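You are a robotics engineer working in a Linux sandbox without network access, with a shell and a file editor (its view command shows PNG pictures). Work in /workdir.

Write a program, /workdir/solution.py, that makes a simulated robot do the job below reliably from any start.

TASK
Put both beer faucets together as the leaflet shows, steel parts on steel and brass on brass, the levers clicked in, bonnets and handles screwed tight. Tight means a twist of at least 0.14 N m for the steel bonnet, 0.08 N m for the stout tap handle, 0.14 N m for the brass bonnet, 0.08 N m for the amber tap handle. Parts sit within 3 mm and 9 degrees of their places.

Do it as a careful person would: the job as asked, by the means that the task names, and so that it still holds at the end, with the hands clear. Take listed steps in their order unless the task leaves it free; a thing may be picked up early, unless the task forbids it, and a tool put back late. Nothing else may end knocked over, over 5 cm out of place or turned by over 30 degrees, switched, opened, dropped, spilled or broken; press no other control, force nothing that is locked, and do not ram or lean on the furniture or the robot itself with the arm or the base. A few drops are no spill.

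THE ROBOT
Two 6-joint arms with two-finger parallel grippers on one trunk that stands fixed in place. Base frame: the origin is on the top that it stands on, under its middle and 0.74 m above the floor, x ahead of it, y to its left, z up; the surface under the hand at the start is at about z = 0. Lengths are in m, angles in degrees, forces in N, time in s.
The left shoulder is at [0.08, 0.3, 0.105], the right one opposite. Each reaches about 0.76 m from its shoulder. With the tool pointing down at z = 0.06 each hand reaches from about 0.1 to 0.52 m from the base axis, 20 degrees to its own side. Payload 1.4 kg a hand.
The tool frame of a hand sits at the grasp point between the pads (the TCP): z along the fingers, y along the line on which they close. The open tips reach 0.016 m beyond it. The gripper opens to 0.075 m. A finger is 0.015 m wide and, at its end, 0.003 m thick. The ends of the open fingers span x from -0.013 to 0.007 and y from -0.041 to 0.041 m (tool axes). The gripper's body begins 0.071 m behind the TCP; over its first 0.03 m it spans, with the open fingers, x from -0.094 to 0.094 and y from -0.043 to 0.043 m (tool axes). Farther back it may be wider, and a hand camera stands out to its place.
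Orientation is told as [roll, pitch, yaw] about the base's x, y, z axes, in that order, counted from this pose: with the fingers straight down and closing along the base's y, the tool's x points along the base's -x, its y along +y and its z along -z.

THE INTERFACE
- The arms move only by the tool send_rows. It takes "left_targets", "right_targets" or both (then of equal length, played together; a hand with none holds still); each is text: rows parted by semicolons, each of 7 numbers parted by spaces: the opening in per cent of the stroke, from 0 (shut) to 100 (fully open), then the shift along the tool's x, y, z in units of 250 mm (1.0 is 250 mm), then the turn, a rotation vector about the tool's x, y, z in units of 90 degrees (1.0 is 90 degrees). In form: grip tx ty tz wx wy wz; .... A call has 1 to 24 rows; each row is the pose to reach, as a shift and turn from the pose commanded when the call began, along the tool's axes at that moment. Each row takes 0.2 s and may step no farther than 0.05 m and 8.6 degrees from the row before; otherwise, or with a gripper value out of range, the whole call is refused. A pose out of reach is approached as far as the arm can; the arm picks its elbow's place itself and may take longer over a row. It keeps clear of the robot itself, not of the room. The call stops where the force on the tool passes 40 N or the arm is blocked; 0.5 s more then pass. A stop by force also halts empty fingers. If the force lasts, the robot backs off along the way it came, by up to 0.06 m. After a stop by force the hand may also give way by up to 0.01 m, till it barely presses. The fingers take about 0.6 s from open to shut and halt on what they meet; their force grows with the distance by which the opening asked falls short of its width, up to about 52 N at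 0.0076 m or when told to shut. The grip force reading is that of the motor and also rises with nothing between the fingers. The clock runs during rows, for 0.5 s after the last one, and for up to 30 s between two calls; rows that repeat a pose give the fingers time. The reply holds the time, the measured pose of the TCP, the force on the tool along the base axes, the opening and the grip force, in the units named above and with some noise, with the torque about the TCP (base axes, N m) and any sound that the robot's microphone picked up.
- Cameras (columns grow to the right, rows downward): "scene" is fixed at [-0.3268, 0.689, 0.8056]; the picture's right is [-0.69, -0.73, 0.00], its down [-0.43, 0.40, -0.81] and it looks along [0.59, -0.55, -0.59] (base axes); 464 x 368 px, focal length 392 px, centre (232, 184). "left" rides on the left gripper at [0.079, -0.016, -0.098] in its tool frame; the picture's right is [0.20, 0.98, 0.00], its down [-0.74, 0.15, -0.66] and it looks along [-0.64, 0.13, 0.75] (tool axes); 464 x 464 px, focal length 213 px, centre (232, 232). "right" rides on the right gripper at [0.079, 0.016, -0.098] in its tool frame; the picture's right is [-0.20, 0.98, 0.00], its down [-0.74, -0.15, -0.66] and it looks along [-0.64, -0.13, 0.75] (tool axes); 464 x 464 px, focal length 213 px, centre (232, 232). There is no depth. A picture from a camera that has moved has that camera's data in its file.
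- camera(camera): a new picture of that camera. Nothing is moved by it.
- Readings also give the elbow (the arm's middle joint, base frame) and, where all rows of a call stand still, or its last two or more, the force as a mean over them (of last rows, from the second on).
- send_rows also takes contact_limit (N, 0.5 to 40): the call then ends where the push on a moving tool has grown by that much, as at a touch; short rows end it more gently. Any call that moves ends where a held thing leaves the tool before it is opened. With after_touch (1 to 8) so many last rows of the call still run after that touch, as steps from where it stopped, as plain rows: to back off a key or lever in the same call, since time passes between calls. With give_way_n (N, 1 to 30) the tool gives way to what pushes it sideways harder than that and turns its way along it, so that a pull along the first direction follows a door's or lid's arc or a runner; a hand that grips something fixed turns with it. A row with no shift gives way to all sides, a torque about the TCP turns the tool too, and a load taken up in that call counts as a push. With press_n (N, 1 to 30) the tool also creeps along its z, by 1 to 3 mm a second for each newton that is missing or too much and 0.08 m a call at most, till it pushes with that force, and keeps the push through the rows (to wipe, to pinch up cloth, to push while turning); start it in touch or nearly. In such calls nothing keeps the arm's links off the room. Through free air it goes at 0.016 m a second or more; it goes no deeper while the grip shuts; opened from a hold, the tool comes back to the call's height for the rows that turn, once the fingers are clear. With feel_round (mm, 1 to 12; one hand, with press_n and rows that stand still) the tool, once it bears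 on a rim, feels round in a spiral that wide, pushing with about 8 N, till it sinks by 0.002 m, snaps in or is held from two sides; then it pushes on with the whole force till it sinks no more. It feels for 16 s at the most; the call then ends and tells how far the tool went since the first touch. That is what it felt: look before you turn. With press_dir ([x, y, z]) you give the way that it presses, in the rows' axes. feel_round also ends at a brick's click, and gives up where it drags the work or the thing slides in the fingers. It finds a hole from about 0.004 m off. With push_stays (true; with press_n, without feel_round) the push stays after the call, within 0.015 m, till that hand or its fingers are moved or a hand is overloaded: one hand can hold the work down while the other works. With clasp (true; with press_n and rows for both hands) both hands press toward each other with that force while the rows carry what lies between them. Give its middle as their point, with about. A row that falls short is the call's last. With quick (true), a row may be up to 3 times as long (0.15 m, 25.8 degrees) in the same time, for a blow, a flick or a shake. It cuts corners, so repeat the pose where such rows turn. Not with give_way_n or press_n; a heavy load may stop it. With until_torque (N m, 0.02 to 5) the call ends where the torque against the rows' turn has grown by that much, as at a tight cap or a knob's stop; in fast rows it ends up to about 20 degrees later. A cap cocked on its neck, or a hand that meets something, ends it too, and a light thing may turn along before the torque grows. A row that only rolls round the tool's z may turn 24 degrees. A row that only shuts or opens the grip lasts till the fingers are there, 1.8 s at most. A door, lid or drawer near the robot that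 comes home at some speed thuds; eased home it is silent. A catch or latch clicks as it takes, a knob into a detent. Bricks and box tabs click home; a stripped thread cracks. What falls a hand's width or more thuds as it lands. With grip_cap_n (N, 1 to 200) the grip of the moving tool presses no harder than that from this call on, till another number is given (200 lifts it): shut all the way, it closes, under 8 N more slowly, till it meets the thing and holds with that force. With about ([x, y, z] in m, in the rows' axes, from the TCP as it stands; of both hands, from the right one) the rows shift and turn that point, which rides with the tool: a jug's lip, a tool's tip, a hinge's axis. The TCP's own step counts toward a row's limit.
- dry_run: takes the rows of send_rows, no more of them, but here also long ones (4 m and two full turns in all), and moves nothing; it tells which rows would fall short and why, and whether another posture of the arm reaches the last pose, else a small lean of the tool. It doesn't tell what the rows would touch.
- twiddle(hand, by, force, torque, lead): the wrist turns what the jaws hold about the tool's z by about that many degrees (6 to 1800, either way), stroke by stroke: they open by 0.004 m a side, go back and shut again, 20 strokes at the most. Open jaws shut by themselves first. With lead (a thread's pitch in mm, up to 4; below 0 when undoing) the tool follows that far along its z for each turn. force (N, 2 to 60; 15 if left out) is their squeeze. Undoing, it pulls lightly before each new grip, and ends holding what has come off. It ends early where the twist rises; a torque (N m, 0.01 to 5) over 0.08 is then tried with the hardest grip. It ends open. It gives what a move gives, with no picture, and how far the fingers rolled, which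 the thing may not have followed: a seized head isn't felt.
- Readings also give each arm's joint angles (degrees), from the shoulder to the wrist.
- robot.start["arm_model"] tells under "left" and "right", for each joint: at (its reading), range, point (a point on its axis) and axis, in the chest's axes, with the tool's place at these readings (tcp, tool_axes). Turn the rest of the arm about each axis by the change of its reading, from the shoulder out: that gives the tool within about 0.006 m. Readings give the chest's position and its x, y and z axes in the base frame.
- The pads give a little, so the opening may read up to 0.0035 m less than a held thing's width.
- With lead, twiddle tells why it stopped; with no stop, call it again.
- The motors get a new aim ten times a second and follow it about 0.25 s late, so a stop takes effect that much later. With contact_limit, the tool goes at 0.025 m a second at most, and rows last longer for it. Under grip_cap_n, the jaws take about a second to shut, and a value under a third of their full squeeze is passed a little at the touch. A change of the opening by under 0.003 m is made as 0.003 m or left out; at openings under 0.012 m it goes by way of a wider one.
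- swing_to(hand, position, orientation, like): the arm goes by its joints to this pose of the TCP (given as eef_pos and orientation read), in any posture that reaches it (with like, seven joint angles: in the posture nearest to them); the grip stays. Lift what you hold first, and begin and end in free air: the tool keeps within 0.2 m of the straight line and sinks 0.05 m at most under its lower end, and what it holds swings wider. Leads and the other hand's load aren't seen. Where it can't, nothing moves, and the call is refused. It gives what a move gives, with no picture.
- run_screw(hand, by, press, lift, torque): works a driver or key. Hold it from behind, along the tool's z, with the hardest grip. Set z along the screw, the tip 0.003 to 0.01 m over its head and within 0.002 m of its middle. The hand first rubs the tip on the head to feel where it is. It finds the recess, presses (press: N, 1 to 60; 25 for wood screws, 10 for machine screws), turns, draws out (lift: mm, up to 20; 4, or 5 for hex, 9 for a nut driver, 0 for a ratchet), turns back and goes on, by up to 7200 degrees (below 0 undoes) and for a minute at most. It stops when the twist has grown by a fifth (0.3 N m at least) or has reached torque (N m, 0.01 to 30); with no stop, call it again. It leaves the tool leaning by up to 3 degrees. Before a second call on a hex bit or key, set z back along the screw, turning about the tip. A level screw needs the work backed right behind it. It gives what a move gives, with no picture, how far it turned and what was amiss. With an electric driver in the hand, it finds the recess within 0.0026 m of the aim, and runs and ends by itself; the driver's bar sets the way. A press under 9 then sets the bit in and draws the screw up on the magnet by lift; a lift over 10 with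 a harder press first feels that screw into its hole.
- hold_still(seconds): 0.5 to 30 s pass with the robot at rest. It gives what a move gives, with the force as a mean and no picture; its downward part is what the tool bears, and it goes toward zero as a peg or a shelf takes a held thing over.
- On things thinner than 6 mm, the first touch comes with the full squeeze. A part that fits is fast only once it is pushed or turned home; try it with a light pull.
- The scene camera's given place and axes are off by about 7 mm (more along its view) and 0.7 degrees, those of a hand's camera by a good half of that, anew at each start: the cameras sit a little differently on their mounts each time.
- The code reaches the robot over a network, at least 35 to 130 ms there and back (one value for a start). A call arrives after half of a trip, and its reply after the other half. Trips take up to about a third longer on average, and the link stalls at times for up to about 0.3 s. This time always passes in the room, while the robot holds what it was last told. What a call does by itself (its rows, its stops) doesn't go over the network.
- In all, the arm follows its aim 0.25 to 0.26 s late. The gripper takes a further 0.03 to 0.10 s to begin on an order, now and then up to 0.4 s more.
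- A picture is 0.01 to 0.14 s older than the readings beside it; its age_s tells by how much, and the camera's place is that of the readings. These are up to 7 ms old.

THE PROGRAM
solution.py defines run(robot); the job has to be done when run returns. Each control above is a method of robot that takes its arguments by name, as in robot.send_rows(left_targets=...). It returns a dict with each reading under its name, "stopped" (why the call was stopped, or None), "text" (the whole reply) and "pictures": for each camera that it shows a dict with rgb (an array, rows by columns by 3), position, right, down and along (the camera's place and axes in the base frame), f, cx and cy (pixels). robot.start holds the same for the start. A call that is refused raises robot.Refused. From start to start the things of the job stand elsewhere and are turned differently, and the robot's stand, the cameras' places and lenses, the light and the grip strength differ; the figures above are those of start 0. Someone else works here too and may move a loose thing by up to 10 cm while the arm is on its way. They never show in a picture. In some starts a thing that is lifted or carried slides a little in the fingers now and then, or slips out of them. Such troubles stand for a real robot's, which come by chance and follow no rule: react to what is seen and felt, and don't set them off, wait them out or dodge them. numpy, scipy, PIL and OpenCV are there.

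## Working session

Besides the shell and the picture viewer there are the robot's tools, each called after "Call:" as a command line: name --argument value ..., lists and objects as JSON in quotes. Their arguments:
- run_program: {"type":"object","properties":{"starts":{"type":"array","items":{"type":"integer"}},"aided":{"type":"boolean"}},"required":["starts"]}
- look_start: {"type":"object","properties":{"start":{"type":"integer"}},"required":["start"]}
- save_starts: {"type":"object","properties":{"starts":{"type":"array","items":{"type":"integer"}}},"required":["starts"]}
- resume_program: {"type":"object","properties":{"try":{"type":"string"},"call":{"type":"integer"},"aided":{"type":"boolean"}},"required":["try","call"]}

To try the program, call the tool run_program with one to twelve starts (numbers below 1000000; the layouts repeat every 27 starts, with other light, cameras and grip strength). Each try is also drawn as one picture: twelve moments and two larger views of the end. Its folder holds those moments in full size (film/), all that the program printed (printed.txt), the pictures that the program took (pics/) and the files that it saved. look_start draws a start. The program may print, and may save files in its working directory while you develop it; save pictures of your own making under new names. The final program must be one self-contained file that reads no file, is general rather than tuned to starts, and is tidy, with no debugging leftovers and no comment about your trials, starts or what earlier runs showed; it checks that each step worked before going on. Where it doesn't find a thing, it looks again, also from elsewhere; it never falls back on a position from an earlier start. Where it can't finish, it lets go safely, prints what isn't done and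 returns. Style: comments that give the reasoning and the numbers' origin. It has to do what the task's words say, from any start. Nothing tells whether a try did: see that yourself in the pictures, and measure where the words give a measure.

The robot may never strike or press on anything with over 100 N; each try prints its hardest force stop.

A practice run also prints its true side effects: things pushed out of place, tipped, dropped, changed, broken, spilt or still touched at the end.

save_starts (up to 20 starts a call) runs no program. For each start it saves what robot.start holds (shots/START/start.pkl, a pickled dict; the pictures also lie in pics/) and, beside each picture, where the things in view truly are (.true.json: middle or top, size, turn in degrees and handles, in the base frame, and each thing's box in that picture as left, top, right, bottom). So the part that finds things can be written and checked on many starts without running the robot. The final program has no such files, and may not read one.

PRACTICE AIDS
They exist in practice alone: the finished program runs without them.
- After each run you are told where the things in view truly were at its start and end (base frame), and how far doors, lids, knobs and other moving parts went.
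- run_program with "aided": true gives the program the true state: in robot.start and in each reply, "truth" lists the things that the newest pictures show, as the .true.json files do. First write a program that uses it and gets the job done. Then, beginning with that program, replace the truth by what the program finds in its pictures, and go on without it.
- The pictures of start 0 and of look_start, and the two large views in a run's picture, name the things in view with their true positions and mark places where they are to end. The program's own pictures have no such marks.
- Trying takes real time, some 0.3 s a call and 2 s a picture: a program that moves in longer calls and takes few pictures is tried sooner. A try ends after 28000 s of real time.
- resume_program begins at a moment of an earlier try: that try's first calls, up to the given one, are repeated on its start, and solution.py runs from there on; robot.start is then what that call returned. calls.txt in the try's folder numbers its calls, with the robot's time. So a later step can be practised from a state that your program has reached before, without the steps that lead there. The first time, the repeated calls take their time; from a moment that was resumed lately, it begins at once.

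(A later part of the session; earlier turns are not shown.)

Call:
run_program --starts '[2,3,4,5,6,8]' --aided true

```text
start 2: the program ran to its end; ended at 2344 s after 1353 calls; force stops 0; side effects: none; picture: runs/058_start2/film.png
truly, at the start (base frame, m): bearing cup middle [0.423, 0.172, 0.006], turned 57.0 degrees; steel bonnet middle [0.469, -0.34, 0.009], turned 119.0 degrees; stout tap handle middle [0.199, 0.406, 0.011], turned 114.0 degrees; brass lever middle [0.175, 0.225, 0.007], turned -80.0 degrees; brass bonnet middle [0.299, 0.401, 0.009], turned -169.0 degrees; amber tap handle middle [0.279, -0.257, 0.011], turned -28.0 degrees; drying board middle [0.36, 0.305, 0.014], turned -90.0 degrees; drying board middle [0.36, -0.205, 0.014], turned -90.0 degrees; faucet parts card middle [0.603, -0.26, 0.142], turned -82.0 degrees; leaflet middle [0.595, 0.436, 0.133], turned -78.0 degrees
truly, at the end (base frame, m): steel collar middle [0.235, 0.111, 0.147], turned -25.0 degrees; brass collar middle [0.235, -0.01, 0.147], turned 68.0 degrees; steel bonnet middle [0.235, 0.11, 0.132], turned -170.0 degrees; stout tap handle middle [0.234, 0.111, 0.207], turned -156.0 degrees; brass bonnet middle [0.235, -0.01, 0.132], turned 115.0 degrees; amber tap handle middle [0.234, -0.011, 0.207], turned -34.0 degrees; drying board middle [0.36, 0.305, 0.014], turned -90.0 degrees; drying board middle [0.36, -0.205, 0.014], turned -90.0 degrees; leaflet middle [0.595, 0.436, 0.133], turned -78.0 degrees; faucet parts card middle [0.603, -0.26, 0.142], turned -82.0 degrees
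Mishap: the second seat isn't where it was seen.

start 3: the program ran to its end; ended at 1499 s after 1153 calls; force stops 0; side effects: none; picture: runs/058_start3/film.png
truly, at the start (base frame, m): steel collar middle [0.288, 0.227, 0.007], turned 121.0 degrees; lever seat middle [0.409, -0.131, 0.005], turned -28.0 degrees; steel bonnet middle [0.487, -0.116, 0.009], turned 22.0 degrees; stout tap handle middle [0.333, 0.133, 0.012], turned -100.0 degrees; brass lever middle [0.189, 0.128, 0.007], turned 130.0 degrees; brass bonnet middle [0.243, 0.307, 0.009], turned -167.0 degrees; amber tap handle middle [0.243, -0.387, 0.011], turned 114.0 degrees; drying board middle [0.329, -0.348, 0.014], turned -87.0 degrees; drying board middle [0.36, 0.205, 0.014], turned -90.0 degrees; faucet parts card middle [0.573, -0.321, 0.142], turned -110.0 degrees; leaflet middle [0.575, 0.303, 0.133], turned -85.0 degrees
truly, at the end (base frame, m): steel collar middle [0.288, 0.227, 0.007], turned 121.0 degrees; steel bonnet middle [0.487, -0.116, 0.009], turned 22.0 degrees; stout tap handle middle [0.333, 0.133, 0.012], turned -100.0 degrees; brass bonnet middle [0.243, 0.307, 0.009], turned -167.0 degrees; amber tap handle middle [0.243, -0.387, 0.011], turned 114.0 degrees; faucet parts card middle [0.573, -0.321, 0.142], turned -110.0 degrees; drying board middle [0.329, -0.348, 0.014], turned -87.0 degrees; drying board middle [0.36, 0.205, 0.014], turned -90.0 degrees; leaflet middle [0.575, 0.303, 0.133], turned -85.0 degrees
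Mishap: the right hand was stopped: right hand out of reach, approached as far as the arm can.
Mishap: the right hand was stopped: right hand out of reach, approached as far as the arm can.
Mishap: the right hand was stopped: right hand out of reach, approached as far as the arm can.
Mishap: the right hand was stopped: right hand out of reach, approached as far as the arm can.
Mishap: the right hand was stopped: right hand out of reach, approached as far as the arm can.
Mishap: the second cup wasn't in the jaws (10.8 mm).
Mishap: the second cup wasn't in the jaws (10.8 mm).
Mishap: the second cup wasn't in the jaws (10.8 mm).
Mishap: the second cup wasn't in the jaws (10.8 mm).
Mishap: the second cup wasn't in the jaws (10.8 mm).
Mishap: the second cup wasn't in the jaws (10.8 mm).
GAVE UP 5

start 4: the program ran to its end; ended at 2160 s after 1488 calls; force stops 0; side effects: none; picture: runs/058_start4/film.png
truly, at the start (base frame, m): lever seat middle [0.176, 0.203, 0.005], turned 146.0 degrees; bearing cup middle [0.102, 0.139, 0.006], turned -9.0 degrees; lever seat middle [0.279, -0.246, 0.005], turned 28.0 degrees; brass collar middle [0.117, -0.173, 0.007], turned 15.0 degrees; steel lever middle [0.156, -0.041, 0.007], turned 130.0 degrees; steel bonnet middle [0.266, -0.294, 0.009], turned 162.0 degrees; stout tap handle middle [0.298, 0.403, 0.016], turned 149.0 degrees; brass lever middle [0.253, 0.289, 0.009], turned 139.0 degrees; brass bonnet middle [0.356, 0.17, 0.009], turned -87.0 degrees; amber tap handle middle [0.444, -0.195, 0.011], turned 55.0 degrees; drying board middle [0.355, -0.247, 0.014], turned -100.0 degrees; drying board middle [0.31, 0.313, 0.014], turned -85.0 degrees; leaflet middle [0.545, 0.351, 0.133],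 turned -86.0 degrees; faucet parts card middle [0.592, -0.352, 0.142], turned -93.0 degrees
truly, at the end (base frame, m): steel collar middle [0.235, 0.059, 0.147], turned -115.0 degrees; brass collar middle [0.117, -0.173, 0.007], turned 15.0 degrees; steel lever middle [0.235, 0.06, 0.136], turned 127.0 degrees; steel bonnet middle [0.235, 0.06, 0.132], turned -124.0 degrees; stout tap handle middle [0.178, 0.383, 0.011], turned 29.0 degrees; brass lever middle [0.235, -0.06, 0.136], turned 136.0 degrees; brass bonnet middle [0.235, -0.06, 0.132], turned -146.0 degrees; amber tap handle middle [0.444, -0.195, 0.011], turned 55.0 degrees; drying board middle [0.31, 0.312, 0.014], turned -85.0 degrees; drying board middle [0.355, -0.247, 0.014], turned -100.0 degrees; leaflet middle [0.545, 0.351, 0.133], turned -86.0 degrees
Mishap: the second seat isn't where it was seen.
Mishap: the second seat isn't where it was seen.
Mishap: the left hand was stopped: stopped in row 4 (left hand): the held thing left the tool; the commanded pose is now the measured one.
Mishap: the stout handle slipped out.
Mishap: the brass lever has something in the way beside it.
Mishap: the right hand was stopped: right hand out of reach, approached as far as the arm can.
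Mishap: the right hand was stopped: right hand out of reach, approached as far as the arm can.
Mishap: the right hand was stopped: right hand out of reach, approached as far as the arm can.
Mishap: the right hand was stopped: right hand out of reach, approached as far as the arm can.
Mishap: the right hand was stopped: right hand out of reach, approached as far as the arm can.
Mishap: the right hand was stopped: right hand out of reach, approached as far as the arm can.
GAVE UP 9

start 5: the program ran to its end; ended at 4813 s after 4688 calls; force stops 3, the hardest at 60 N; side effects: none; picture: runs/058_start5/film.png
truly, at the start (base frame, m): lever seat middle [0.08, 0.099, 0.005], turned -91.0 degrees; bearing cup middle [0.354, 0.159, 0.006], turned 44.0 degrees; steel collar middle [0.086, -0.001, 0.007], turned 90.0 degrees; steel lever middle [0.336, -0.167, 0.007], turned 33.0 degrees; steel bonnet middle [0.169, -0.286, 0.009], turned 80.0 degrees; stout tap handle middle [0.307, 0.218, 0.021], turned 174.0 degrees; brass lever middle [0.215, 0.364, 0.007], turned -14.0 degrees; brass bonnet middle [0.146, 0.268, 0.009], turned -115.0 degrees; amber tap handle middle [0.271, -0.388, 0.011], turned -143.0 degrees; faucet parts card middle [0.526, -0.347, 0.142], turned -80.0 degrees; drying board middle [0.31, -0.255, 0.014], turned -90.0 degrees; drying board middle [0.279, 0.244, 0.014], turned -87.0 degrees; leaflet middle [0.556, 0.391, 0.133], turned -75.0 degrees
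truly, at the end (base frame, m): brass collar middle [0.185, -0.06, 0.147], turned 47.0 degrees; steel bonnet middle [0.185, 0.06, 0.132], turned -137.0 degrees; stout tap handle middle [0.186, 0.059, 0.206], turned 41.0 degrees; brass bonnet middle [0.185, -0.06, 0.132], turned 148.0 degrees; amber tap handle middle [0.271, -0.388, 0.011], turned -143.0 degrees; drying board middle [0.31, -0.255, 0.014], turned -90.0 degrees; faucet parts card middle [0.526, -0.347, 0.142], turned -80.0 degrees; drying board middle [0.279, 0.244, 0.014], turned -87.0 degrees
Mishap: the right hand was stopped: right hand out of reach, approached as far as the arm can.
Mishap: the right hand was stopped: right hand out of reach, approached as far as the arm can.
Mishap: the right hand was stopped: right hand out of reach, approached as far as the arm can.
Mishap: the right hand was stopped: right hand out of reach, approached as far as the arm can.
Mishap: the right hand was stopped: right hand out of reach, approached as far as the arm can.
Mishap: the right hand was stopped: stopped in row 3 (right hand): the arm was blocked (arm near the robot's body); the commanded pose is now the measured one.
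Mishap: the left hand was stopped: left hand out of reach, approached as far as the arm can.
Mishap: the brass collar was moved.
Mishap: the stout handle won't come tight.
Mishap: the stout handle won't come tight.
Mishap: the stout handle has left its faucet.
Mishap: no way past the robot itself.
Mishap: no way past the robot itself.
Mishap: no way past the robot itself.
Mishap: the stout handle is where no hand can get at it.
Mishap: the stout handle is where no hand can get at it.
Mishap: the stout handle isn't where it was seen.
GAVE UP 10

start 6: the program ran to its end; ended at 2284 s after 1310 calls; force stops 0; side effects: none; picture: runs/058_start6/film.png
truly, at the start (base frame, m): lever seat middle [0.458, -0.087, 0.005], turned 75.0 degrees; bearing cup middle [0.254, 0.275, 0.006], turned -152.0 degrees; steel collar middle [0.131, 0.065, 0.007], turned 46.0 degrees; lever seat middle [0.282, -0.368, 0.005], turned -5.0 degrees; brass collar middle [0.161, -0.055, 0.007], turned 51.0 degrees; steel lever middle [0.264, -0.297, 0.007], turned -87.0 degrees; steel bonnet middle [0.102, -0.132, 0.009], turned -155.0 degrees; stout tap handle middle [0.175, 0.166, 0.011], turned -110.0 degrees; brass lever middle [0.333, 0.333, 0.007], turned -145.0 degrees; amber tap handle middle [0.341, -0.22, 0.012], turned -60.0 degrees; drying board middle [0.36, -0.305, 0.014], turned -90.0 degrees; faucet parts card middle [0.522, -0.361, 0.142], turned -106.0 degrees; drying board middle [0.36, 0.205, 0.014], turned -90.0 degrees; leaflet middle [0.568, 0.226, 0.133], turned -83.0 degrees
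truly, at the end (base frame, m): steel collar middle [0.235, 0.01, 0.147], turned -54.0 degrees; brass collar middle [0.235, -0.11, 0.147], turned -90.0 degrees; steel bonnet middle [0.235, 0.01, 0.132], turned 151.0 degrees; stout tap handle middle [0.234, 0.011, 0.207], turned -25.0 degrees; brass bonnet middle [0.235, -0.11, 0.132], turned 120.0 degrees; amber tap handle middle [0.235, -0.111, 0.207], turned -72.0 degrees; drying board middle [0.36, -0.305, 0.014], turned -90.0 degrees; faucet parts card middle [0.522, -0.361, 0.142], turned -106.0 degrees; drying board middle [0.36, 0.205, 0.014], turned -90.0 degrees; leaflet middle [0.568, 0.226, 0.133], turned -83.0 degrees
Mishap: the second seat won't go on.

start 8: the program ran to its end; ended at 2312 s after 1358 calls; force stops 0; side effects: none; picture: runs/058_start8/film.png
truly, at the start (base frame, m): lever seat middle [0.292, 0.314, 0.005], turned -156.0 degrees; steel collar middle [0.176, 0.211, 0.007], turned 157.0 degrees; lever seat middle [0.125, -0.102, 0.005], turned 24.0 degrees; bearing cup middle [0.253, -0.246, 0.006], turned 17.0 degrees; brass collar middle [0.509, -0.049, 0.007], turned 114.0 degrees; steel lever middle [0.437, -0.275, 0.011], turned 0.0 degrees; steel bonnet middle [0.278, -0.294, 0.009], turned 100.0 degrees; stout tap handle middle [0.412, 0.092, 0.011], turned -106.0 degrees; brass lever middle [0.275, 0.201, 0.007], turned 129.0 degrees; brass bonnet middle [0.106, 0.017, 0.009], turned 169.0 degrees; amber tap handle middle [0.335, -0.399, 0.011], turned -91.0 degrees; drying board middle [0.386, -0.284, 0.014], turned -90.0 degrees; drying board middle [0.367, 0.208, 0.014], turned -89.0 degrees; faucet parts card middle [0.565, -0.253, 0.142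], turned -88.0 degrees; leaflet middle [0.604, 0.331, 0.133], turned -75.0 degrees
truly, at the end (base frame, m): steel collar middle [0.235, 0.01, 0.147], turned -77.0 degrees; brass collar middle [0.235, -0.11, 0.147], turned 9.0 degrees; steel bonnet middle [0.235, 0.01, 0.132], turned 160.0 degrees; stout tap handle middle [0.235, 0.01, 0.207], turned -18.0 degrees; brass bonnet middle [0.235, -0.11, 0.132], turned 131.0 degrees; amber tap handle middle [0.236, -0.11, 0.207], turned 0.0 degrees; drying board middle [0.386, -0.284, 0.014], turned -90.0 degrees; drying board middle [0.367, 0.208, 0.014], turned -89.0 degrees; faucet parts card middle [0.565, -0.253, 0.142], turned -88.0 degrees; leaflet middle [0.604, 0.331, 0.133], turned -75.0 degrees
Mishap: the left hand was stopped: left hand out of reach, approached as far as the arm can.
```

```bash
cd /workdir; sed -n '/===== 4/,$p' runs/058_start3/log.txt | cut -c1-200 | head -70
```

```text
===== 4 cup steel call 417 t 666.0
first cup right lean -12 merit 0.51 aside
refit first cup [0.18 0.42 0.56] [0.61 0.63]
spurned [ 32.86 -19.04 147.96  61.19  82.17  31.12]
spurned [ 23.74  -9.13 145.82  62.47  77.45  28.17]
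spurned [ 19.57 -11.27 147.41  62.37  76.4   31.41]
spurned [ 29.51 -20.87 149.04  61.46  81.47  35.24]
the arm would meet the robot there
spurned [ 36.23 -17.44 146.96  61.    82.89  27.04]
spurned [ 15.36 -13.68 149.08  62.39  75.41  34.63]
the arm would meet the robot there
spurned [ 46.47 -30.58 150.81  59.59  88.64  30.35]
refit first cup [ 0.03 -0.21  0.34] [0.59 0.65 0.64]
MISHAP 447 the right hand was stopped: right hand out of reach, approached as far as the arm can | trace < glide < reach_down < take 
first cup right lean -22 merit 0.01 aside
refit first cup [-0.27 -0.56  0.06] [0.58 0.55]
refit first cup [0.18 0.43 0.16] [0.62 0.46 0.56]
MISHAP 468 the right hand was stopped: right hand out of reach, approached as far as the arm can | trace < glide < shift < take 
robot [-1.95 -1.02  0.  ] -0.12428566083835166
find amber handle 0.63 [ 285.25 -366.67   11.  ] [-0.91 -0.41  0.  ]
find stout handle 0.41 [279.6  143.73  10.1 ] [ 0.97 -0.24  0.02]
find brass bonnet 0.69 [240.67 305.67  -0.04] [-0.  0.  1.]
find brass collar 0.60 [ 181.39 -217.52    0.84] [-0. -0.  1.]
find first cup 0.67 [440.42 -11.     0.76] [ 0. -0.  1.]
find second cup 0.00 None None
find steel bonnet 0.80 [ 484.54 -116.62   -0.82] [-0.  0.  1.]
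find steel collar 0.88 [285.64 226.58  -0.45] [0. 0. 1.]
first cup right lean 22 merit 0.67 
refit first cup [ 0.49  0.37 -1.44] [0.62 0.63]
refit first cup [-0.21  0.24  0.67] [0.61 0.63 0.63]
felt -0.1 seen -0.0
refit first cup [0.02 0.   0.04] [0.61 0.63 0.63]
hold [-1.85 -0.   -0.36] [0.6]
  true hold [-2.01  0.53 -0.24] tilt 1/1
  true over [-1.07 -0.39  0.02] tilt 0/0
sink [0. 0.] [ 0.97  0.14 26.07]
sink [0. 0.] [ 0.82 -0.05 -1.77]
  done [0.235, 0.01, 0.129] 3 [-2.7  -0.47 -0.1 ]
CK 5 666
===== 5 cup brass call 666 t 948.7
robot [-2.6  -0.89  0.  ] -0.24857015205958838
find amber handle 0.65 [ 284.61 -366.11    9.56] [-0.9  -0.42  0.02]
find stout handle 0.46 [278.71 143.77   7.76] [ 0.97 -0.23  0.08]
find brass bonnet 0.70 [241.06 305.5    0.7 ] [-0.  0.  1.]
find brass collar 0.63 [ 180.51 -217.63    0.12] [-0.  0.  1.]
find second cup 0.50 [467.03 -75.67   1.16] [-0. -0.  1.]
find steel bonnet 0.80 [ 484.29 -118.35   -0.53] [-0. -0.  1.]
find steel collar 0.84 [285.58 225.21   0.43] [0. 0. 1.]
second cup right lean 22 merit 0.70 
refit second cup [-0.21  2.52  0.06] [0.38 0.46]
refit second cup [-0.47 -0.99  0.58] [0.4  0.42 0.53]
felt 0.8 seen 1.8
refit second cup [0.41 0.96 0.02] [0.4  0.42 0.52]
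MISHAP 846 the second cup wasn't in the jaws (10.8 mm) | take < fetch < place < fit 
refit steel bonnet [ 0.29  0.39 -0.33] [0.76 0.91 0.58 0.85]
find second cup 0.54 [464.38 -77.27   2.17] [-0. -0.  1.]
second cup right lean 22 merit 0.71 
refit second cup [ 0.6  -0.1  -0.18] [0.41 0.54]
refit second cup [0.35 0.1  0.07] [0.4  0.54 0.44]
felt 0.6 seen 2.1
refit second cup [0.62 0.19 0.11] [0.34 0.49 0.38]
MISHAP 901 the second cup wasn't in the jaws (10.8 mm) | take < fetch < place < fit 
refit steel bonnet [-0.06  0.59 -0.83] [0.84 0.58 0.86 0.75]
find second cup 0.54 [466.85 -75.51   2.03] [ 0. -0.  1.]
second cup right lean 22 merit 0.70 
refit second cup [ 0.81  2.09 -1.29] [0.4  0.43]
refit second cup [-0.1   0.09  0.03] [0.39 0.43 0.36]
felt 0.1 seen 0.8
refit second cup [0.14 0.6  0.01] [0.38 0.43 0.37]
MISHAP 951 the second cup wasn't in the jaws (10.8 mm) | take < fetch < place < fit 
```

```bash
cd /workdir; grep -v "^find\|^sink\|^push\|^left\|true\|^twists\|^hold" runs/058_start4/log.txt | cut -c1-170 | head -120
```

```text
robot [ 5.27 -0.23  0.  ] -2.7381465193551575
CK 0 203 []
===== 0 seat steel call 203 t 314.4
second seat left lean 22 merit 0.93 
refit second seat [ 0.26 -1.98  0.34] [0.59 0.17]
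MISHAP 211 the second seat isn't where it was seen | inspect < take < fetch < place 
refit second cup [-0.35 -0.07  1.67] [0.43 0.19 0.48]
first seat right lean 22 merit 0.94 
refit first seat [ 0.05 -0.41 -0.02] [0.52 0.44]
refit first seat [ 0.46  1.   -0.96] [0.53 0.35 0.64]
felt 0.3 seen 1.2
refit first seat [0.47 0.22 0.13] [0.54 0.26 0.63]
  done [0.235, 0.06, 0.11] 0 [ 7.08 -9.75  0.  ]
CK 1 271
===== 1 seat brass call 271 t 425.7
second seat left lean 22 merit 0.94 
refit second seat [-3.15 -4.79  4.03] [0.24 0.12]
MISHAP 279 the second seat isn't where it was seen | inspect < take < fetch < place 
refit stout handle [ 1.23 -5.58 -1.75] [0.21 0.14 0.17 0.19]
robot [5.26 0.15 0.  ] -2.4841593628027105
refit stout handle [ 1.73 -0.22  3.3 ] [0.47 0.38]
refit stout handle [-0.64 -0.42  0.59] [0.44 0.35 0.47]
MISHAP 483 the left hand was stopped: stopped in row 4 (left hand): the held thing left the tool; the commanded pose is now the measured one | trace < glide < shift < tak
robot [4.61 0.28 0.  ] -2.608199886188492
refit stout handle [-1.91 -2.11 -2.72] [0.39 0.46]
refit stout handle [ 0.19  0.33 -0.06] [0.4  0.45 0.46]
felt 1.0 seen 2.3
second seat left lean 22 merit 0.93 
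refit second seat [1.91 1.13 0.55] [0.57 0.31]
refit second seat [ 0.07 -0.08  0.06] [0.57 0.3  0.59]
felt 1.3 seen 2.3
refit second seat [ 0.22 -0.17  0.28] [0.57 0.25 0.58]
  done [0.235, -0.06, 0.11] 0 [ 2.02 -9.64  0.  ]
CK 2 756
===== 2 lever steel call 756 t 983.2
steel lever left lean 81 merit 0.83 
refit steel lever [ 1.42 -1.73 -1.02] [0.7 0.6]
refit steel lever [ 2.46  0.43 -0.66] [0.62 0.64 0.51]
felt 0.2 seen -1.1
shake [  0.22   0.05 -13.8 ]
  done [0.235, 0.059, 0.136] 2 [ 7.08 -8.75 -0.1 ]
CK 3 814
===== 3 lever brass call 814 t 1074.0
brass lever left lean -77 merit 0.93 aside
refit brass lever [ 0.87  0.09 -0.4 ] [0.9  0.83]
refit brass lever [-0.09  0.04  0.06] [0.9  0.83 0.59]
felt 7.1 seen 0.7
MISHAP 830 the brass lever has something in the way beside it | reach_down < take < fetch < place 
brass lever left lean -77 merit 0.93 aside
refit brass lever [-0.54 -0.17 -0.16] [0.88 0.87]
refit brass lever [-0.02 -0.03 -0.08] [0.88 0.87 0.77]
felt 1.3 seen 1.1
brass lever left lean 72 merit 0.94 
refit brass lever [-0.36  0.3   0.76] [0.87 0.57]
refit brass lever [-0.29 -0.04 -0.09] [0.82 0.62 0.63]
felt 1.8 seen 1.6
  done [0.235, -0.061, 0.136] 2 [ 2.02 -8.64 -0.1 ]
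CK 4 942
===== 4 cup steel call 942 t 1254.6
second cup left lean 22 merit 0.94 
refit second cup [-0.85 -1.11 -1.89] [0.64 0.42]
refit second cup [0.79 0.5  0.99] [0.64 0.23 0.68]
felt 0.9 seen 0.7
refit second cup [ 0.01  0.04 -0.08] [0.64 0.22 0.68]
  done [0.235, 0.06, 0.129] 1 [ 7.08 -9.75 -0.1 ]
CK 5 975
===== 5 cup brass call 975 t 1299.3
first cup right lean 22 merit 0.94 
refit first cup [ 0.92 -0.17 -1.7 ] [0.61 0.65]
refit first cup [0.14 0.19 0.14] [0.63 0.62 0.6 ]
felt 0.6 seen 0.9
refit first cup [-0.02  0.01  0.09] [0.64 0.61 0.58]
  done [0.235, -0.06, 0.129] 2 [ 2.02 -9.64 -0.1 ]
CK 6 1019
===== 6 bonnet steel call 1019 t 1370.5
steel bonnet right lean 22 merit 1.00 
refit steel bonnet [ 0.17  0.39 -0.4 ] [0.91 0.78]
refit steel bonnet [0.06 0.03 0.02] [0.91 0.78 0.8 ]
felt 0.2 seen -0.3
refit steel bonnet [-0.1  -0.   -0.29] [0.89 0.79 0.8 ]
shake [-3.27 -1.11 21.08]
shake [ 1.69 -1.   24.66]
shake [-2.16 -0.35 -2.7 ]
  done [0.235, 0.06, 0.132] 0 [ 7.08 -9.75 -0.6 ]
CK 7 1169
===== 7 bonnet brass call 1169 t 1661.3
brass bonnet left lean 29 merit 0.91 
refit brass bonnet [-0.45 -0.31 -2.5 ] [0.7  0.68]
refit brass bonnet [0.05 0.02 0.12] [0.69 0.68 0.7 ]
felt 0.3 seen 0.0
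refit brass bonnet [-0.09  0.02 -0.18] [0.69 0.66 0.7 ]
  done [0.235, -0.06, 0.132] 0 [ 2.02 -9.64 -0.6 ]
CK 8 1308
===== 8 collar steel call 1308 t 1930.5
steel collar left lean 36 merit 0.77 
refit steel collar [-1.33 -0.9   0.22] [0.83 0.8 ]
refit steel collar [ 0.19 -0.39 -1.72] [0.84 0.63 0.64]
felt 0.5 seen -1.0
refit steel collar [-0.06  0.34 -0.01] [ 0.82  0.82 -0.  ]
  done [0.235, 0.059, 0.147] 0 [ 7.08 -8.75  0.2 ]
CK 9 1342
===== 9 collar brass call 1342 t 1975.4
brass collar right lean 22 merit 0.99 
refit brass collar [ 0.19  0.64 -0.61] [0.61 0.46]
refit brass collar [ 0.07  0.31 -0.09] [0.63 0.42 0.57]
MISHAP 1360 the right hand was stopped: right hand out of reach, approached as far as the arm can | trace < glide < reach_down < take 
brass collar right lean 22 merit 0.99 
refit brass collar [ 0.02 -0.67  0.19] [0.59 0.69]
refit brass collar [-0.07  0.31  0.1 ] [0.58 0.66 0.56]
MISHAP 1377 the right hand was stopped: right hand out of reach, approached as far as the arm can | trace < glide < reach_down < take 
brass collar right lean 22 merit 0.99 
refit brass collar [ 0.68 -0.11 -0.02] [0.65 0.69]
refit brass collar [-0.13  0.19 -0.17] [0.66 0.68 0.57]
MISHAP 1395 the right hand was stopped: right hand out of reach, approached as far as the arm can | trace < glide < reach_down < take 
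brass collar right lean 22 merit 0.99 
refit brass collar [-0.99 -0.52 -0.23] [0.63 0.47]
spurned [ 74.52 -43.85 154.35  50.76 102.98  47.97]
spurned [ 75.76 -42.04 153.65  52.04 105.32  56.67]
spurned [ 76.76 -40.03 152.85  53.49 107.22  65.33]
spurned [ 77.52 -37.88 151.97  55.1  108.68  73.9 ]
```

```bash
cd /workdir; sed -n '/===== 9/,$p' runs/058_start4/log.txt | cut -c1-170 | sed -n '17,50p'; echo; grep -v "^find\|^sink\|^push\|^left\|true\|^hold\|^refit\|^felt" runs/058_start5/log.txt | cut -c1-190 | head -130; for s in 2 6 8; do grep -B3 MISHAP runs/058_start$s/log.txt | cut -c1-190; done
```

```text
spurned [ 75.76 -42.04 153.65  52.04 105.32  56.67]
spurned [ 76.76 -40.03 152.85  53.49 107.22  65.33]
spurned [ 77.52 -37.88 151.97  55.1  108.68  73.9 ]
spurned [ 78.04 -35.64 151.05  56.81 109.69  82.35]
spurned [ 78.33 -33.38 150.09  58.59 110.25  90.64]
spurned [ 56.69 -40.24 153.1   53.22  69.72 -48.36]
spurned [ 78.4  -31.15 149.12  60.38 110.39  98.73]
spurned [ 55.89 -38.07 152.25  54.83  68.18 -57.06]
spurned [ 55.33 -35.81 151.33  56.55  67.09 -65.65]
spurned [ 55.27 -26.97 147.49  63.7   66.98 -98.18]
spurned [ 55.   -33.52 150.37  58.34  66.45 -74.1 ]
refit brass collar [0.32 0.61 0.  ] [0.45 0.62 0.67]
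MISHAP 1435 the right hand was stopped: right hand out of reach, approached as far as the arm can | trace < glide < reach_down < take 
brass collar right lean 22 merit 0.97 
refit brass collar [-0.24  0.15  1.01] [0.54 0.62]
refit brass collar [ 0.27  0.09 -0.49] [0.5  0.65 0.68]
MISHAP 1452 the right hand was stopped: right hand out of reach, approached as far as the arm can | trace < glide < reach_down < take 
brass collar right lean 22 merit 0.97 
refit brass collar [ 0.76 -0.53  0.75] [0.68 0.64]
spurned [ 54.68 -28.84 148.04  62.27  66.44 -90.72]
spurned [ 54.58 -31.02 149.    60.46  66.24 -82.7 ]
spurned [ 82.94 -50.08 156.64  51.89 110.47  54.81]
spurned [ 85.06 -46.53 155.51  53.44 113.34  64.74]
spurned [ 86.57 -42.77 154.22  55.21 115.41  74.4 ]
spurned [ 87.52 -38.96 152.84  57.14 116.72  83.73]
spurned [ 87.97 -35.2  151.38  59.15 117.35  92.67]
spurned [ 88.   -31.6  149.89  61.19 117.39 101.17]
spurned [ 46.11 -42.73 154.53  55.14  61.48 -58.21]
refit brass collar [-0.54  0.51 -1.03] [0.62 0.63 0.65]
MISHAP 1485 the right hand was stopped: right hand out of reach, approached as far as the arm can | trace < glide < reach_down < take 
GAVE UP

robot [3.25 0.15 0.  ] -0.6227556872063209
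CK 0 191 []
===== 0 seat steel call 191 t 304.6
second seat left lean 22 merit 0.94 
spurned [ 82.58 -23.85 147.84  36.16  91.33   6.11]
shake [-0.07  0.23 -1.77]
  done [0.185, 0.06, 0.11] 0 [ 4.22 -1.6   0.  ]
CK 1 243
===== 1 seat brass call 243 t 416.3
first seat right lean 22 merit 0.93 
spurned [100.63 -36.07 152.47  46.51 103.1   38.95]
spurned [101.7  -34.48 151.69  47.95 105.49  47.46]
spurned [102.58 -32.69 150.79  49.62 107.49  55.98]
spurned [103.27 -30.75 149.8   51.47 109.06  64.47]
MISHAP 269 the right hand was stopped: right hand out of reach, approached as far as the arm can | trace < glide < reach_down < take 
first seat right lean 22 merit 0.92 
MISHAP 287 the right hand was stopped: right hand out of reach, approached as far as the arm can | trace < glide < reach_down < take 
first seat right lean 22 merit 0.92 
spurned [ 86.12 -32.22 150.76  49.17  70.57 -53.97]
MISHAP 307 the right hand was stopped: right hand out of reach, approached as far as the arm can | trace < glide < reach_down < take 
first seat right lean 22 merit 0.92 
spurned [103.78 -28.33 148.56  53.25 110.2   72.91]
spurned [104.08 -26.26 147.46  55.34 110.9   81.23]
  done [0.185, -0.06, 0.11] 0 [ 2.94 -1.6   0.  ]
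CK 2 364
===== 2 lever steel call 364 t 595.1
steel lever right lean 90 merit 0.85 
  done [0.185, 0.06, 0.136] 1 [ 4.22 -1.6  -0.1 ]
CK 3 434
===== 3 lever brass call 434 t 714.3
brass lever left lean 81 merit 0.90 
  done [0.185, -0.06, 0.136] 1 [ 2.94 -1.6  -0.1 ]
CK 4 491
===== 4 cup steel call 491 t 805.7
second cup left lean 22 merit 0.94 
  done [0.185, 0.06, 0.129] 2 [ 4.22 -1.6  -0.1 ]
CK 5 526
===== 5 cup brass call 526 t 860.3
first cup right lean -22 merit 0.44 aside
MISHAP 540 the right hand was stopped: right hand out of reach, approached as far as the arm can | trace < glide < reach_down < take 
first cup right lean -22 merit 0.44 aside
spurned [ 14.39 -10.31 146.65  63.96  78.79  27.87]
first cup right lean 22 merit 0.94 
  done [0.185, -0.06, 0.129] 2 [ 2.94 -1.6  -0.1 ]
CK 6 622
===== 6 bonnet steel call 622 t 1011.1
steel bonnet right lean 0 merit 0.72 aside
MISHAP 642 the right hand was stopped: right hand out of reach, approached as far as the arm can | trace < glide < reach_down < take 
steel bonnet right lean 0 merit 0.72 aside
steel bonnet right lean 22 merit 1.00 
twists [0.34 0.35 0.37 0.29 0.47 0.45] right lean 22 [90. 45.] [0.23 0.31 0.16] 
twists [0.28 0.33 0.32 0.21 0.45 0.47] right lean 22 [90. 45.] [ 0.46 -0.41 -0.87] 
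  done [0.185, 0.06, 0.132] 0 [ 4.22 -1.6  -0.6 ]
CK 7 800
===== 7 bonnet brass call 800 t 1340.8
brass bonnet left lean -12 merit 0.51 aside
MISHAP 814 the left hand was stopped: left hand out of reach, approached as far as the arm can | trace < glide < reach_down < take 
brass bonnet left lean -12 merit 0.49 aside
brass bonnet left lean 22 merit 0.94 
shake [-2.18 -0.28 22.76]
twists [0.1  0.16 0.1  0.11 0.08 0.07] right lean 22 [82.5 37.5] [-1.12 -0.12 -0.9 ] 
twists [0.1  0.15 0.08 0.05 0.03 0.04] right lean 22 [82.5 37.5] [-0.89  0.04 -0.67] 
twists [ 0.02  0.04  0.04 -0.02  0.04 -0.  ] right lean 22 [82.5 37.5] [-0.01  0.16 -0.37] 
twists [-0.02 -0.    0.08  0.02  0.03 -0.01] right lean 22 [82.5 37.5] [ 0.05  0.48 -0.76] 
twists [0.17 0.44 0.48 0.3  0.26 0.43] right lean 22 [82.5 37.5] [ 1.59  0.78 -0.52] 
twists [0.22 0.41 0.44 0.24 0.26 0.4 ] right lean 22 [82.5 37.5] [2.42 2.25 0.09] 
  done [0.185, -0.06, 0.132] 0 [ 2.94 -1.6  -0.6 ]
CK 8 1036
===== 8 collar steel call 1036 t 1734.5
steel collar right lean 36 merit 0.62 
  done [0.185, 0.061, 0.147] 0 [ 4.22 -2.6   0.2 ]
CK 9 1071
===== 9 collar brass call 1071 t 1780.5
brass collar right lean 22 merit 0.89 
MISHAP 1082 the brass collar was moved | take < fetch < place < fit 
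brass collar right lean 22 merit 0.89 
  done [0.185, -0.06, 0.147] 0 [ 2.94 -1.6   0.2 ]
CK 10 1137
===== 10 handle steel call 1137 t 1857.9
stout handle left lean 64 merit 0.79 
watch 36 33 0.4135133517197469
watched [-1.07 -1.92  2.84] -2.2 bank 1.4 [0.68 0.78]
watched [-0.71 -0.97  0.79] -0.3 bank 2.3 [0.64 0.94]
twists [0.04 0.03 0.04 0.08 0.1  0.11] right lean 32 [90. 45.] [ 9.63 11.84  2.84] 
twists [-0.03 -0.01 -0.01  0.04  0.03  0.02] right lean 32 [90. 45.] [ 6.67 10.19  1.63] 
twists [0.08 0.09 0.14 0.12 0.1  0.01] right lean 32 [90. 45.] [ 9.02 10.68  1.39] 
twists [-0.01  0.08  0.05  0.11  0.09  0.1 ] right lean 32 [90. 45.] [ 8.37 10.53  1.28] 
twists [-0.07 -0.08 -0.04 -0.01  0.02  0.01] right lean 32 [90. 45.] [ 7.38 12.59  2.16] 
twists [-0.02  0.05  0.05  0.02  0.07  0.08] right lean 32 [90. 45.] [7.18 9.7  1.1 ] 
twists [0.04 0.1  0.11 0.04 0.05 0.05] right lean 32 [90. 45.] [7.91 9.8  0.49] 
twists [ 0.04 -0.    0.03  0.02  0.08  0.1 ] right lean 32 [90. 45.] [ 7.15 10.19  1.22] 
twists [0.09 0.09 0.05 0.04 0.12 0.14] right lean 32 [90. 45.] [9.84 9.85 1.93] 
twists [0.08 0.06 0.1  0.06 0.08 0.09] right lean 32 [90. 45.] [8.15 9.29 0.75] 
twists [0.04 0.08 0.01 0.05 0.1  0.04] right lean 32 [90. 45.] [7.23 9.1  0.74] 
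twists [-0.02  0.04  0.05  0.07  0.07  0.09] right lean 32 [90. 45.] [ 8.47 10.51  1.36] 
twists [-0.04 -0.04 -0.01 -0.    0.04  0.06] right lean 32 [90. 45.] [ 7.57 11.57  0.95] 
twists [-0.06 -0.05 -0.01  0.06 -0.07 -0.01] right lean 32 [90. 45.] [ 7.25 11.1   0.27] 
twists [ 0.03  0.05 -0.02  0.02  0.01  0.05] right lean 32 [90. 45.] [ 7.24 10.25 -0.28] 
twists [-0.   -0.02 -0.01 -0.05 -0.   -0.06] right lean 32 [90. 45.] [ 4.92  8.92 -0.41] 
MISHAP 1544 the stout handle won't come tight | screw < fit < insist 
twists [-0.04 -0.06 -0.04 -0.02 -0.02  0.04] right lean 32 [90. 45.] [ 6.84 11.26  0.71] 
twists [-0.07 -0.06  0.   -0.   -0.01 -0.  ] right lean 32 [90. 45.] [ 5.69 10.12  0.14] 
twists [-0.08 -0.06 -0.01  0.02 -0.07 -0.03] right lean 32 [90. 45.] [ 5.76  9.95 -0.36] 
twists [-0.07 -0.   -0.04 -0.07 -0.02 -0.06] right lean 32 [90. 45.] [ 4.44  9.47 -0.57] 
twists [-0.06 -0.07 -0.04 -0.04 -0.05 -0.02] right lean 32 [90. 45.] [ 7.53 12.11  0.02] 
twists [-0.06  0.01 -0.01 -0.02 -0.    0.03] right lean 32 [90. 45.] [ 6.2   9.95 -0.62] 
twists [ 0.01 -0.05 -0.06 -0.01  0.02  0.02] right lean 32 [90. 45.] [ 6.16  9.03 -1.05] 
twists [-0.06 -0.06 -0.03 -0.05 -0.06 -0.07] right lean 32 [90. 45.] [ 5.69 10.49 -1.02] 
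twists [ 0.02  0.05  0.01 -0.06 -0.07 -0.03] right lean 32 [90. 45.] [ 5.58 12.22 -0.35] 
twists [-0.06 -0.07 -0.04 -0.02 -0.07 -0.06] right lean 32 [90. 45.] [ 5.05 10.16 -0.88] 
twists [-0.04 -0.06 -0.06 -0.07 -0.   -0.06] right lean 32 [90. 45.] [ 4.78  9.56 -0.75] 
twists [-0.07 -0.04 -0.05 -0.03 -0.04 -0.03] right lean 32 [90. 45.] [ 4.41  9.11 -0.85] 
twists [-0.04  0.02  0.04 -0.01 -0.04 -0.07] right lean 32 [90. 45.] [ 6.08 12.13 -1.33] 
twists [-0.03 -0.08 -0.06 -0.05 -0.05 -0.03] right lean 32 [90. 45.] [ 3.57  7.72 -2.92] 
twists [0.13 0.06 0.05 0.1  0.06 0.09] right lean 32 [90. 45.] [ 8.89  3.61 -1.57] 
twists [-0.04 -0.07 -0.05 -0.05 -0.08 -0.03] right lean 32 [90. 45.] [ 3.36  8.09 -2.29] 
MISHAP 1919 the stout handle won't come tight | screw < fit < insist 
twists [-0.08 -0.05 -0.07 -0.07 -0.03  0.  ] right lean 32 [90. 45.] [ 5.85 10.18 -2.27] 
twists [-0.05 -0.02 -0.07 -0.07 -0.08 -0.08] right lean 32 [90. 45.] [ 4.39  7.54 -3.38] 
twists [-0.01 -0.01 -0.05 -0.04 -0.05 -0.06] right lean 32 [90. 45.] [ 4.54  6.82 -3.4 ] 
twists [0.12 0.07 0.06 0.02 0.07 0.09] right lean 32 [90. 45.] [ 8.    4.47 -2.66] 
twists [ 0.02 -0.04 -0.03 -0.02 -0.04 -0.05] right lean 32 [90. 45.] [ 4.35  8.88 -2.83] 
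twists [ 0.02 -0.01 -0.07 -0.02  0.03 -0.08] right lean 32 [90. 45.] [ 2.4   6.67 -4.03] 
twists [0.13 0.15 0.11 0.12 0.11 0.12] right lean 32 [90. 45.] [ 8.18  0.85 -3.46] 
twists [-0.02  0.   -0.08 -0.    0.01 -0.05] right lean 32 [90. 45.] [ 1.29  6.55 -3.97] 
twists [-0.06 -0.02 -0.04 -0.07 -0.05  0.01] right lean 32 [90. 45.] [ 4.37  7.33 -3.68] 
twists [ 0.02 -0.05 -0.02 -0.02 -0.06 -0.07] right lean 32 [90. 45.] [ 2.69  6.17 -3.92] 
twists [-0.07 -0.06 -0.07 -0.04 -0.05 -0.05] right lean 32 [90. 45.] [ 2.52  4.24 -5.34] 
MISHAP 2180 the stout handle has left its faucet | take_hold < tighten < screw < fit 
robot [3.9  0.02 0.  ] -0.49821161261364133
===== 1 seat brass call 235 t 405.5
second seat right lean 22 merit 0.94 
refit second seat [ 0.34  0.77 -2.16] [0.5  0.15]
MISHAP 242 the second seat isn't where it was seen | inspect < take < fetch < place 
shake [ 5.79  0.29 -0.32]
sink [-5.  0.] [-4.34 -0.24 -0.27]
shake [-4.63  0.02 -0.45]
MISHAP 358 the second seat won't go on | lower < place < fit < insist 
refit first cup [0.35 0.22 0.36] [0.66 0.56]
spurned [ 54.22 -27.15 148.69  57.72  89.45  39.56]
refit first cup [-0.04 -0.16 -0.08] [0.65 0.57 0.39]
MISHAP 486 the left hand was stopped: left hand out of reach, approached as far as the arm can | trace < glide < reach_down < take 
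```

```bash
cd /workdir; cat dev/mm.py dev/crop.py; ls runs/058_start4/pics | sed -n '1,400p' | grep png | tr '\n' ' ' | cut -c1-1500; for s in 2 6 8; do grep "^twists\|=====.*handle\|^straight" runs/058_start$s/log.txt | cut -c1-150; done; sed -n 203,212p runs/058_start4/calls.txt | cut -c1-150
```

```text
import sys,cv2,numpy as np
n=int(sys.argv[1]); side=int(sys.argv[2]); ims=[]
for f in sys.argv[3:]:
    im=cv2.resize(cv2.imread(f),(side,side),interpolation=cv2.INTER_AREA); cv2.putText(im,'/'.join(f.split('/')[-2:])[:-4].replace('start',''),(3,12),0,0.42,(255,255,0),1); ims.append(im)
ims+=[0*ims[0]]*(-len(ims)%n)
cv2.imwrite('/workdir/tmp/m.png',np.vstack([np.hstack(ims[k:k+n]) for k in range(0,len(ims),n)]))
# crop.py rundir x y z [n] [from to]: nearest views of a point (by told camera poses)
import sys,glob,json,cv2,numpy as np
d=sys.argv[1]; P=np.array(sys.argv[2:5],float)/1e3; n=int(sys.argv[5]) if len(sys.argv)>5 else 6; lo,hi=map(int,sys.argv[6:8]) if len(sys.argv)>7 else (0,9999); L=[]
for f in glob.glob(d+'/pics/*t.json'):
    if not lo<=int(f.split('/')[-1].split('_')[0])<=hi: continue
    j=json.load(open(f)); j=j.get('camera',j) if isinstance(j.get('camera'),dict) else j
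    v=P-j['position']; z=v@j['along']; u=232+213*np.array([v@j['right'],v@j['down']])/z
    if z>0 and (u>25).all() and u[0]<440 and u[1]<300: L.append((np.linalg.norm(v),f,u,z))
ims=[]
for _,f,u,z in sorted(L,key=lambda a:a[0])[:n]:
    s=320/(213*0.13/z); im=cv2.warpAffine(cv2.imread(f[:-4]+'png'),np.array([[s,0,160-s*u[0]],[0,s,160-s*u[1]]]),(320,320),flags=cv2.INTER_CUBIC); cv2.putText(im,f.split('/')[-1][:-5],(3,12),0,0.45,(255,255,0)); ims.append(im)
ims+=[0*ims[0]]*(-len(ims)%4)
cv2.imwrite('/workdir/tmp/m.png',np.vstack([np.hstack(ims[k:k+4]) for k in range(0,len(ims),4)]))
000_left.png 000_right.png 000_scene.png 005_left.png 009_left.png 012_left.png 017_left.png 020_left.png 026_left.png 030_left.png 033_left.png 037_left.png 040_left.png 044_left.png 048_left.png 054_right.png 058_right.png 061_right.png 065_right.png 070_right.png 074_right.png 079_right.png 084_right.png 088_right.png 092_right.png 095_right.png 099_right.png 1001_left.png 1004_left.png 1008_left.png 1013_left.png 1021_left.png 1026_left.png 102_right.png 1035_left.png 1040_right.png 1044_right.png 1049_right.png 105_right.png 1063_right.png 1068_right.png 1080_right.png 1083_right.png 1086_right.png 1091_right.png 1103_right.png 1108_right.png 113_left.png 116_left.png 120_left.png 1234_right.png 1240_left.png 1243_left.png 1248_left.png 125_left.png 1261_left.png 1266_left.png 128_left.png 132_left.png 1376_right.png 137_left.png 1382_left.png 1385_left.png 1390_left.png 1398_left.png 1403_left.png 1410_left.png 1415_right.png 1418_right.png 141_left.png 1423_right.png 1434_right.png 1438_right.png 1443_right.png 1453_right.png 1457_right.png 145_left.png 1462_right.png 1471_right.png 1475_right.png 1501_right.png 150_left.png 1510_right.png 1513_right.png 1518_right.png 1527_right.png 1530_right.png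 153_left.png 1551_right.png 157_left.png 161_left.png 165_left.png 169_left.png 173_left.png 179_right.png 182_right.png 186_right.png 189_right.png 192_right.png 196_right.png 199_right.png 202_right.png 207_right.png 210_right.png 215_right.png 219_right.png 224_right.png 
twists [0.32 0.31 0.36 0.39 0.32 0.27] left lean 22 [-22.5 -67.5] [ 1.64 -3.47 -1.38] 
twists [0.34 0.4  0.35 0.44 0.38 0.24] left lean 22 [-22.5 -67.5] [ 0.35 -1.07 -0.85] 
twists [0.38 0.27 0.33 0.51 0.34 0.22] left lean 22 [-30. -75.] [ 0.29 -2.31 -1.21] 
twists [0.34 0.31 0.22 0.46 0.34 0.24] left lean 22 [-30. -75.] [ 0.36 -2.29 -1.01] 
===== 10 handle steel call 1023 t 1686.0
twists [0.27 0.26 0.26 0.31 0.3  0.31] right lean 38 [90. 45.] [14.52  8.    2.73] 
twists [0.08 0.12 0.15 0.16 0.16 0.17] right lean 38 [90. 45.] [9.82 9.1  1.76] 
===== 11 handle brass call 1151 t 1945.8
twists [0.13 0.21 0.1  0.23 0.19 0.24] right lean 32 [82.5 37.5] [13.25  5.93  1.43] 
twists [0.2  0.21 0.18 0.24 0.22 0.26] right lean 32 [82.5 37.5] [12.12  7.64  0.37] 
straight 2.2 [-0.93  0.83  2.03] [-0.16  1.19 57.28] [0.85 0.77]
straight 1.0 [-1.23 -0.    2.82] [ 0.31  0.41 57.29] [0.83 0.78]
straight 0.9 [-0.34  0.04  0.54] [-0.66  0.08 57.29] [0.69 0.78]
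twists [0.2  0.07 0.38 0.31 0.15 0.27] right lean 22 [90. 45.] [ 1.75  1.19 -0.89] 
twists [0.19 0.15 0.42 0.3  0.13 0.28] right lean 22 [90. 45.] [ 2.26  1.75 -0.2 ] 
twists [0.21 0.34 0.21 0.17 0.36 0.36] right lean 22 [75. 30.] [-0.33 -0.53 -0.93] 
twists [0.26 0.32 0.26 0.14 0.38 0.31] right lean 22 [75. 30.] [ 0.42 -0.06 -1.36] 
===== 10 handle steel call 950 t 1589.5
twists [0.17 0.23 0.27 0.32 0.27 0.28] right lean 32 [82.5 37.5] [16.7   4.62  2.86] 
twists [0.21 0.19 0.16 0.17 0.25 0.19] right lean 32 [82.5 37.5] [13.11  7.08  1.47] 
===== 11 handle brass call 1093 t 1878.5
twists [0.04 0.11 0.08 0.17 0.18 0.12] right lean 32 [67.5 22.5] [14.86  5.31  2.21] 
twists [0.17 0.17 0.12 0.17 0.21 0.18] right lean 32 [67.5 22.5] [12.98  3.52  0.4 ] 
straight 0.6 [0.16 0.08 2.53] [-0.21  0.54 57.29] [0.74 0.81]
straight 0.6 [ 0.19 -0.25  2.14] [ 0.09 -0.29 57.29] [0.82 0.78]
twists [0.34 0.26 0.47 0.4  0.33 0.43] right lean 22 [75. 30.] [ 0.59 -0.09 -3.87] 
twists [0.3  0.25 0.45 0.38 0.4  0.39] right lean 22 [75. 30.] [ 0.84  0.44 -2.87] 
twists [0.29 0.43 0.53 0.31 0.29 0.5 ] right lean 22 [67.5 22.5] [ 3.16  1.37 -2.2 ] 
twists [0.27 0.4  0.53 0.39 0.27 0.59] right lean 22 [67.5 22.5] [ 2.96  1.64 -2.12] 
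===== 10 handle steel call 926 t 1512.2
twists [0.09 0.05 0.1  0.08 0.09 0.14] left lean 32 [-37.5 -82.5] [  2.65 -14.38  -0.45] 
twists [0.06 0.08 0.13 0.06 0.14 0.12] left lean 32 [-37.5 -82.5] [  2.98 -11.24  -0.97] 
twists [0.09 0.12 0.09 0.16 0.17 0.21] left lean 32 [-37.5 -82.5] [  2.15 -14.09  -0.23] 
twists [0.1  0.14 0.11 0.1  0.11 0.13] left lean 32 [-37.5 -82.5] [  1.82 -12.25  -0.87] 
===== 11 handle brass call 1106 t 1833.6
twists [0.18 0.17 0.2  0.23 0.25 0.31] right lean 38 [67.5 22.5] [11.75  5.06 -0.25] 
twists [0.25 0.33 0.24 0.36 0.26 0.36] right lean 38 [67.5 22.5] [14.17  3.05 -0.55] 
straight 0.3 [-0.07 -0.22  0.71] [ 0.38  0.03 57.29] [0.77 0.86]
straight 1.6 [-0.67  0.77  1.4 ] [-0.87 -0.2  57.29] [0.8  0.81]
203 314.5 s camera
204 344.6 s dry_run
205 347.8 s send_rows
206 348.2 s dry_run
207 350.4 s send_rows
208 350.5 s camera
209 350.7 s dry_run
210 353.7 s send_rows
211 353.8 s camera
212 354.0 s dry_run
```

```bash
cd /workdir; cat dev/x3.py; grep "^left\|=====.*handle" runs/058_start5/log.txt | sed -n '/handle/,$p' | head -24 | tr '\n' ';'; echo; grep "^left\|=====.*handle" runs/058_start2/log.txt | sed -n '/handle/,$p' | cut -c1-22| tr '\n' ';'; python dev/crop.py runs/058_start4 176 203 5 8 225 330; cp tmp/m.png tmp/m1.png; python dev/crop.py runs/058_start2 218 -209 5 4 255 275; python -c "
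import cv2,numpy as np; cv2.imwrite('tmp/m.png',np.vstack([cv2.imread('tmp/m1.png'),cv2.imread('tmp/m.png')]))"
```

```text
YAW={}
def tru(job,arm,f,tag):
    arm.look(); r=job.scene.robot; s=''
    for t in r.seen:
        if level_distance(t['centre'],f.rim)<0.02 and 'bonnet' not in t['name']:
            s+=f" {t['name'][6:12]} {t['centre']} {t['foot_top_z']} d{wrap((t['yaw']-YAW.get(t['name'],t['yaw']))*DEG)/DEG:.0f}"; YAW[t['name']]=t['yaw']
    log('   T',tag,s)
_t=Job.tighten
def tighten(job,part):
    a=min(job.arms.values(),key=lambda a:level_distance(a.pose()[0],part.foot)); tru(job,a,part.faucet,'before'); w=_t(job,part); tru(job,a,part.faucet,'after'); return w
Job.tighten=tighten
===== 10 handle steel call 1137 t 1857.9;left 1000 twist 0.10 width 25.6 ;left 880 twist -0.09 width 25.0 ;left 760 twist -0.12 width 26.2 ;left 640 twist -0.10 width 25.9 ;left 520 twist -0.07 width 25.3 ;left 400 twist -0.04 width 26.2 ;left 280 twist -0.10 width 26.2 ;left 160 twist -0.10 width 25.1 ;left 40 twist 0.11 width 26.2 ;left -80 twist -0.04 width 26.6 ;left 60 twist -0.07 width 25.3 ;left -60 twist 0.10 width 26.2 ;left 240 twist -0.05 width 25.3 ;left 120 twist -0.03 width 25.9 ;left 0 twist -0.06 width 25.8 ;left -120 twist 0.08 width 25.3 ;left 1000 twist 0.04 width 25.9 ;left 880 twist 0.10 width 25.8 ;left 760 twist 0.09 width 25.0 ;left 640 twist 0.16 width 26.1 ;left 520 twist 0.12 width 25.6 ;left 400 twist 0.01 width 25.4 ;left 280 twist 0.04 width 26.2 ;
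===== 10 handle steel ;left 1000 twist -0.03 ;left 880 twist 0.02 wi;left 760 twist 0.23 wi;left 640 twist 0.25 wi;left 520 twist 0.32 wi;left 400 twist 0.07 wi;left 280 twist 0.13 wi;left 160 twist 0.07 wi;left 40 twist 0.29 wid;left -80 twist 0.30 wi;===== 11 handle brass ;left 1000 twist 0.07 w;left 880 twist -0.08 w;left 760 twist 0.15 wi;left 640 twist 0.11 wi;left 520 twist 0.13 wi;left 400 twist 0.08 wi;left 280 twist 0.17 wi;left 160 twist 0.01 wi;left 40 twist 0.39 wid;left -80 twist 0.35 wi;Traceback (most recent call last):
  File "/workdir/dev/crop.py", line 12, in <module>
    ims+=[0*ims[0]]*(-len(ims)%4)
            ~~~^^^
IndexError: list index out of range
```

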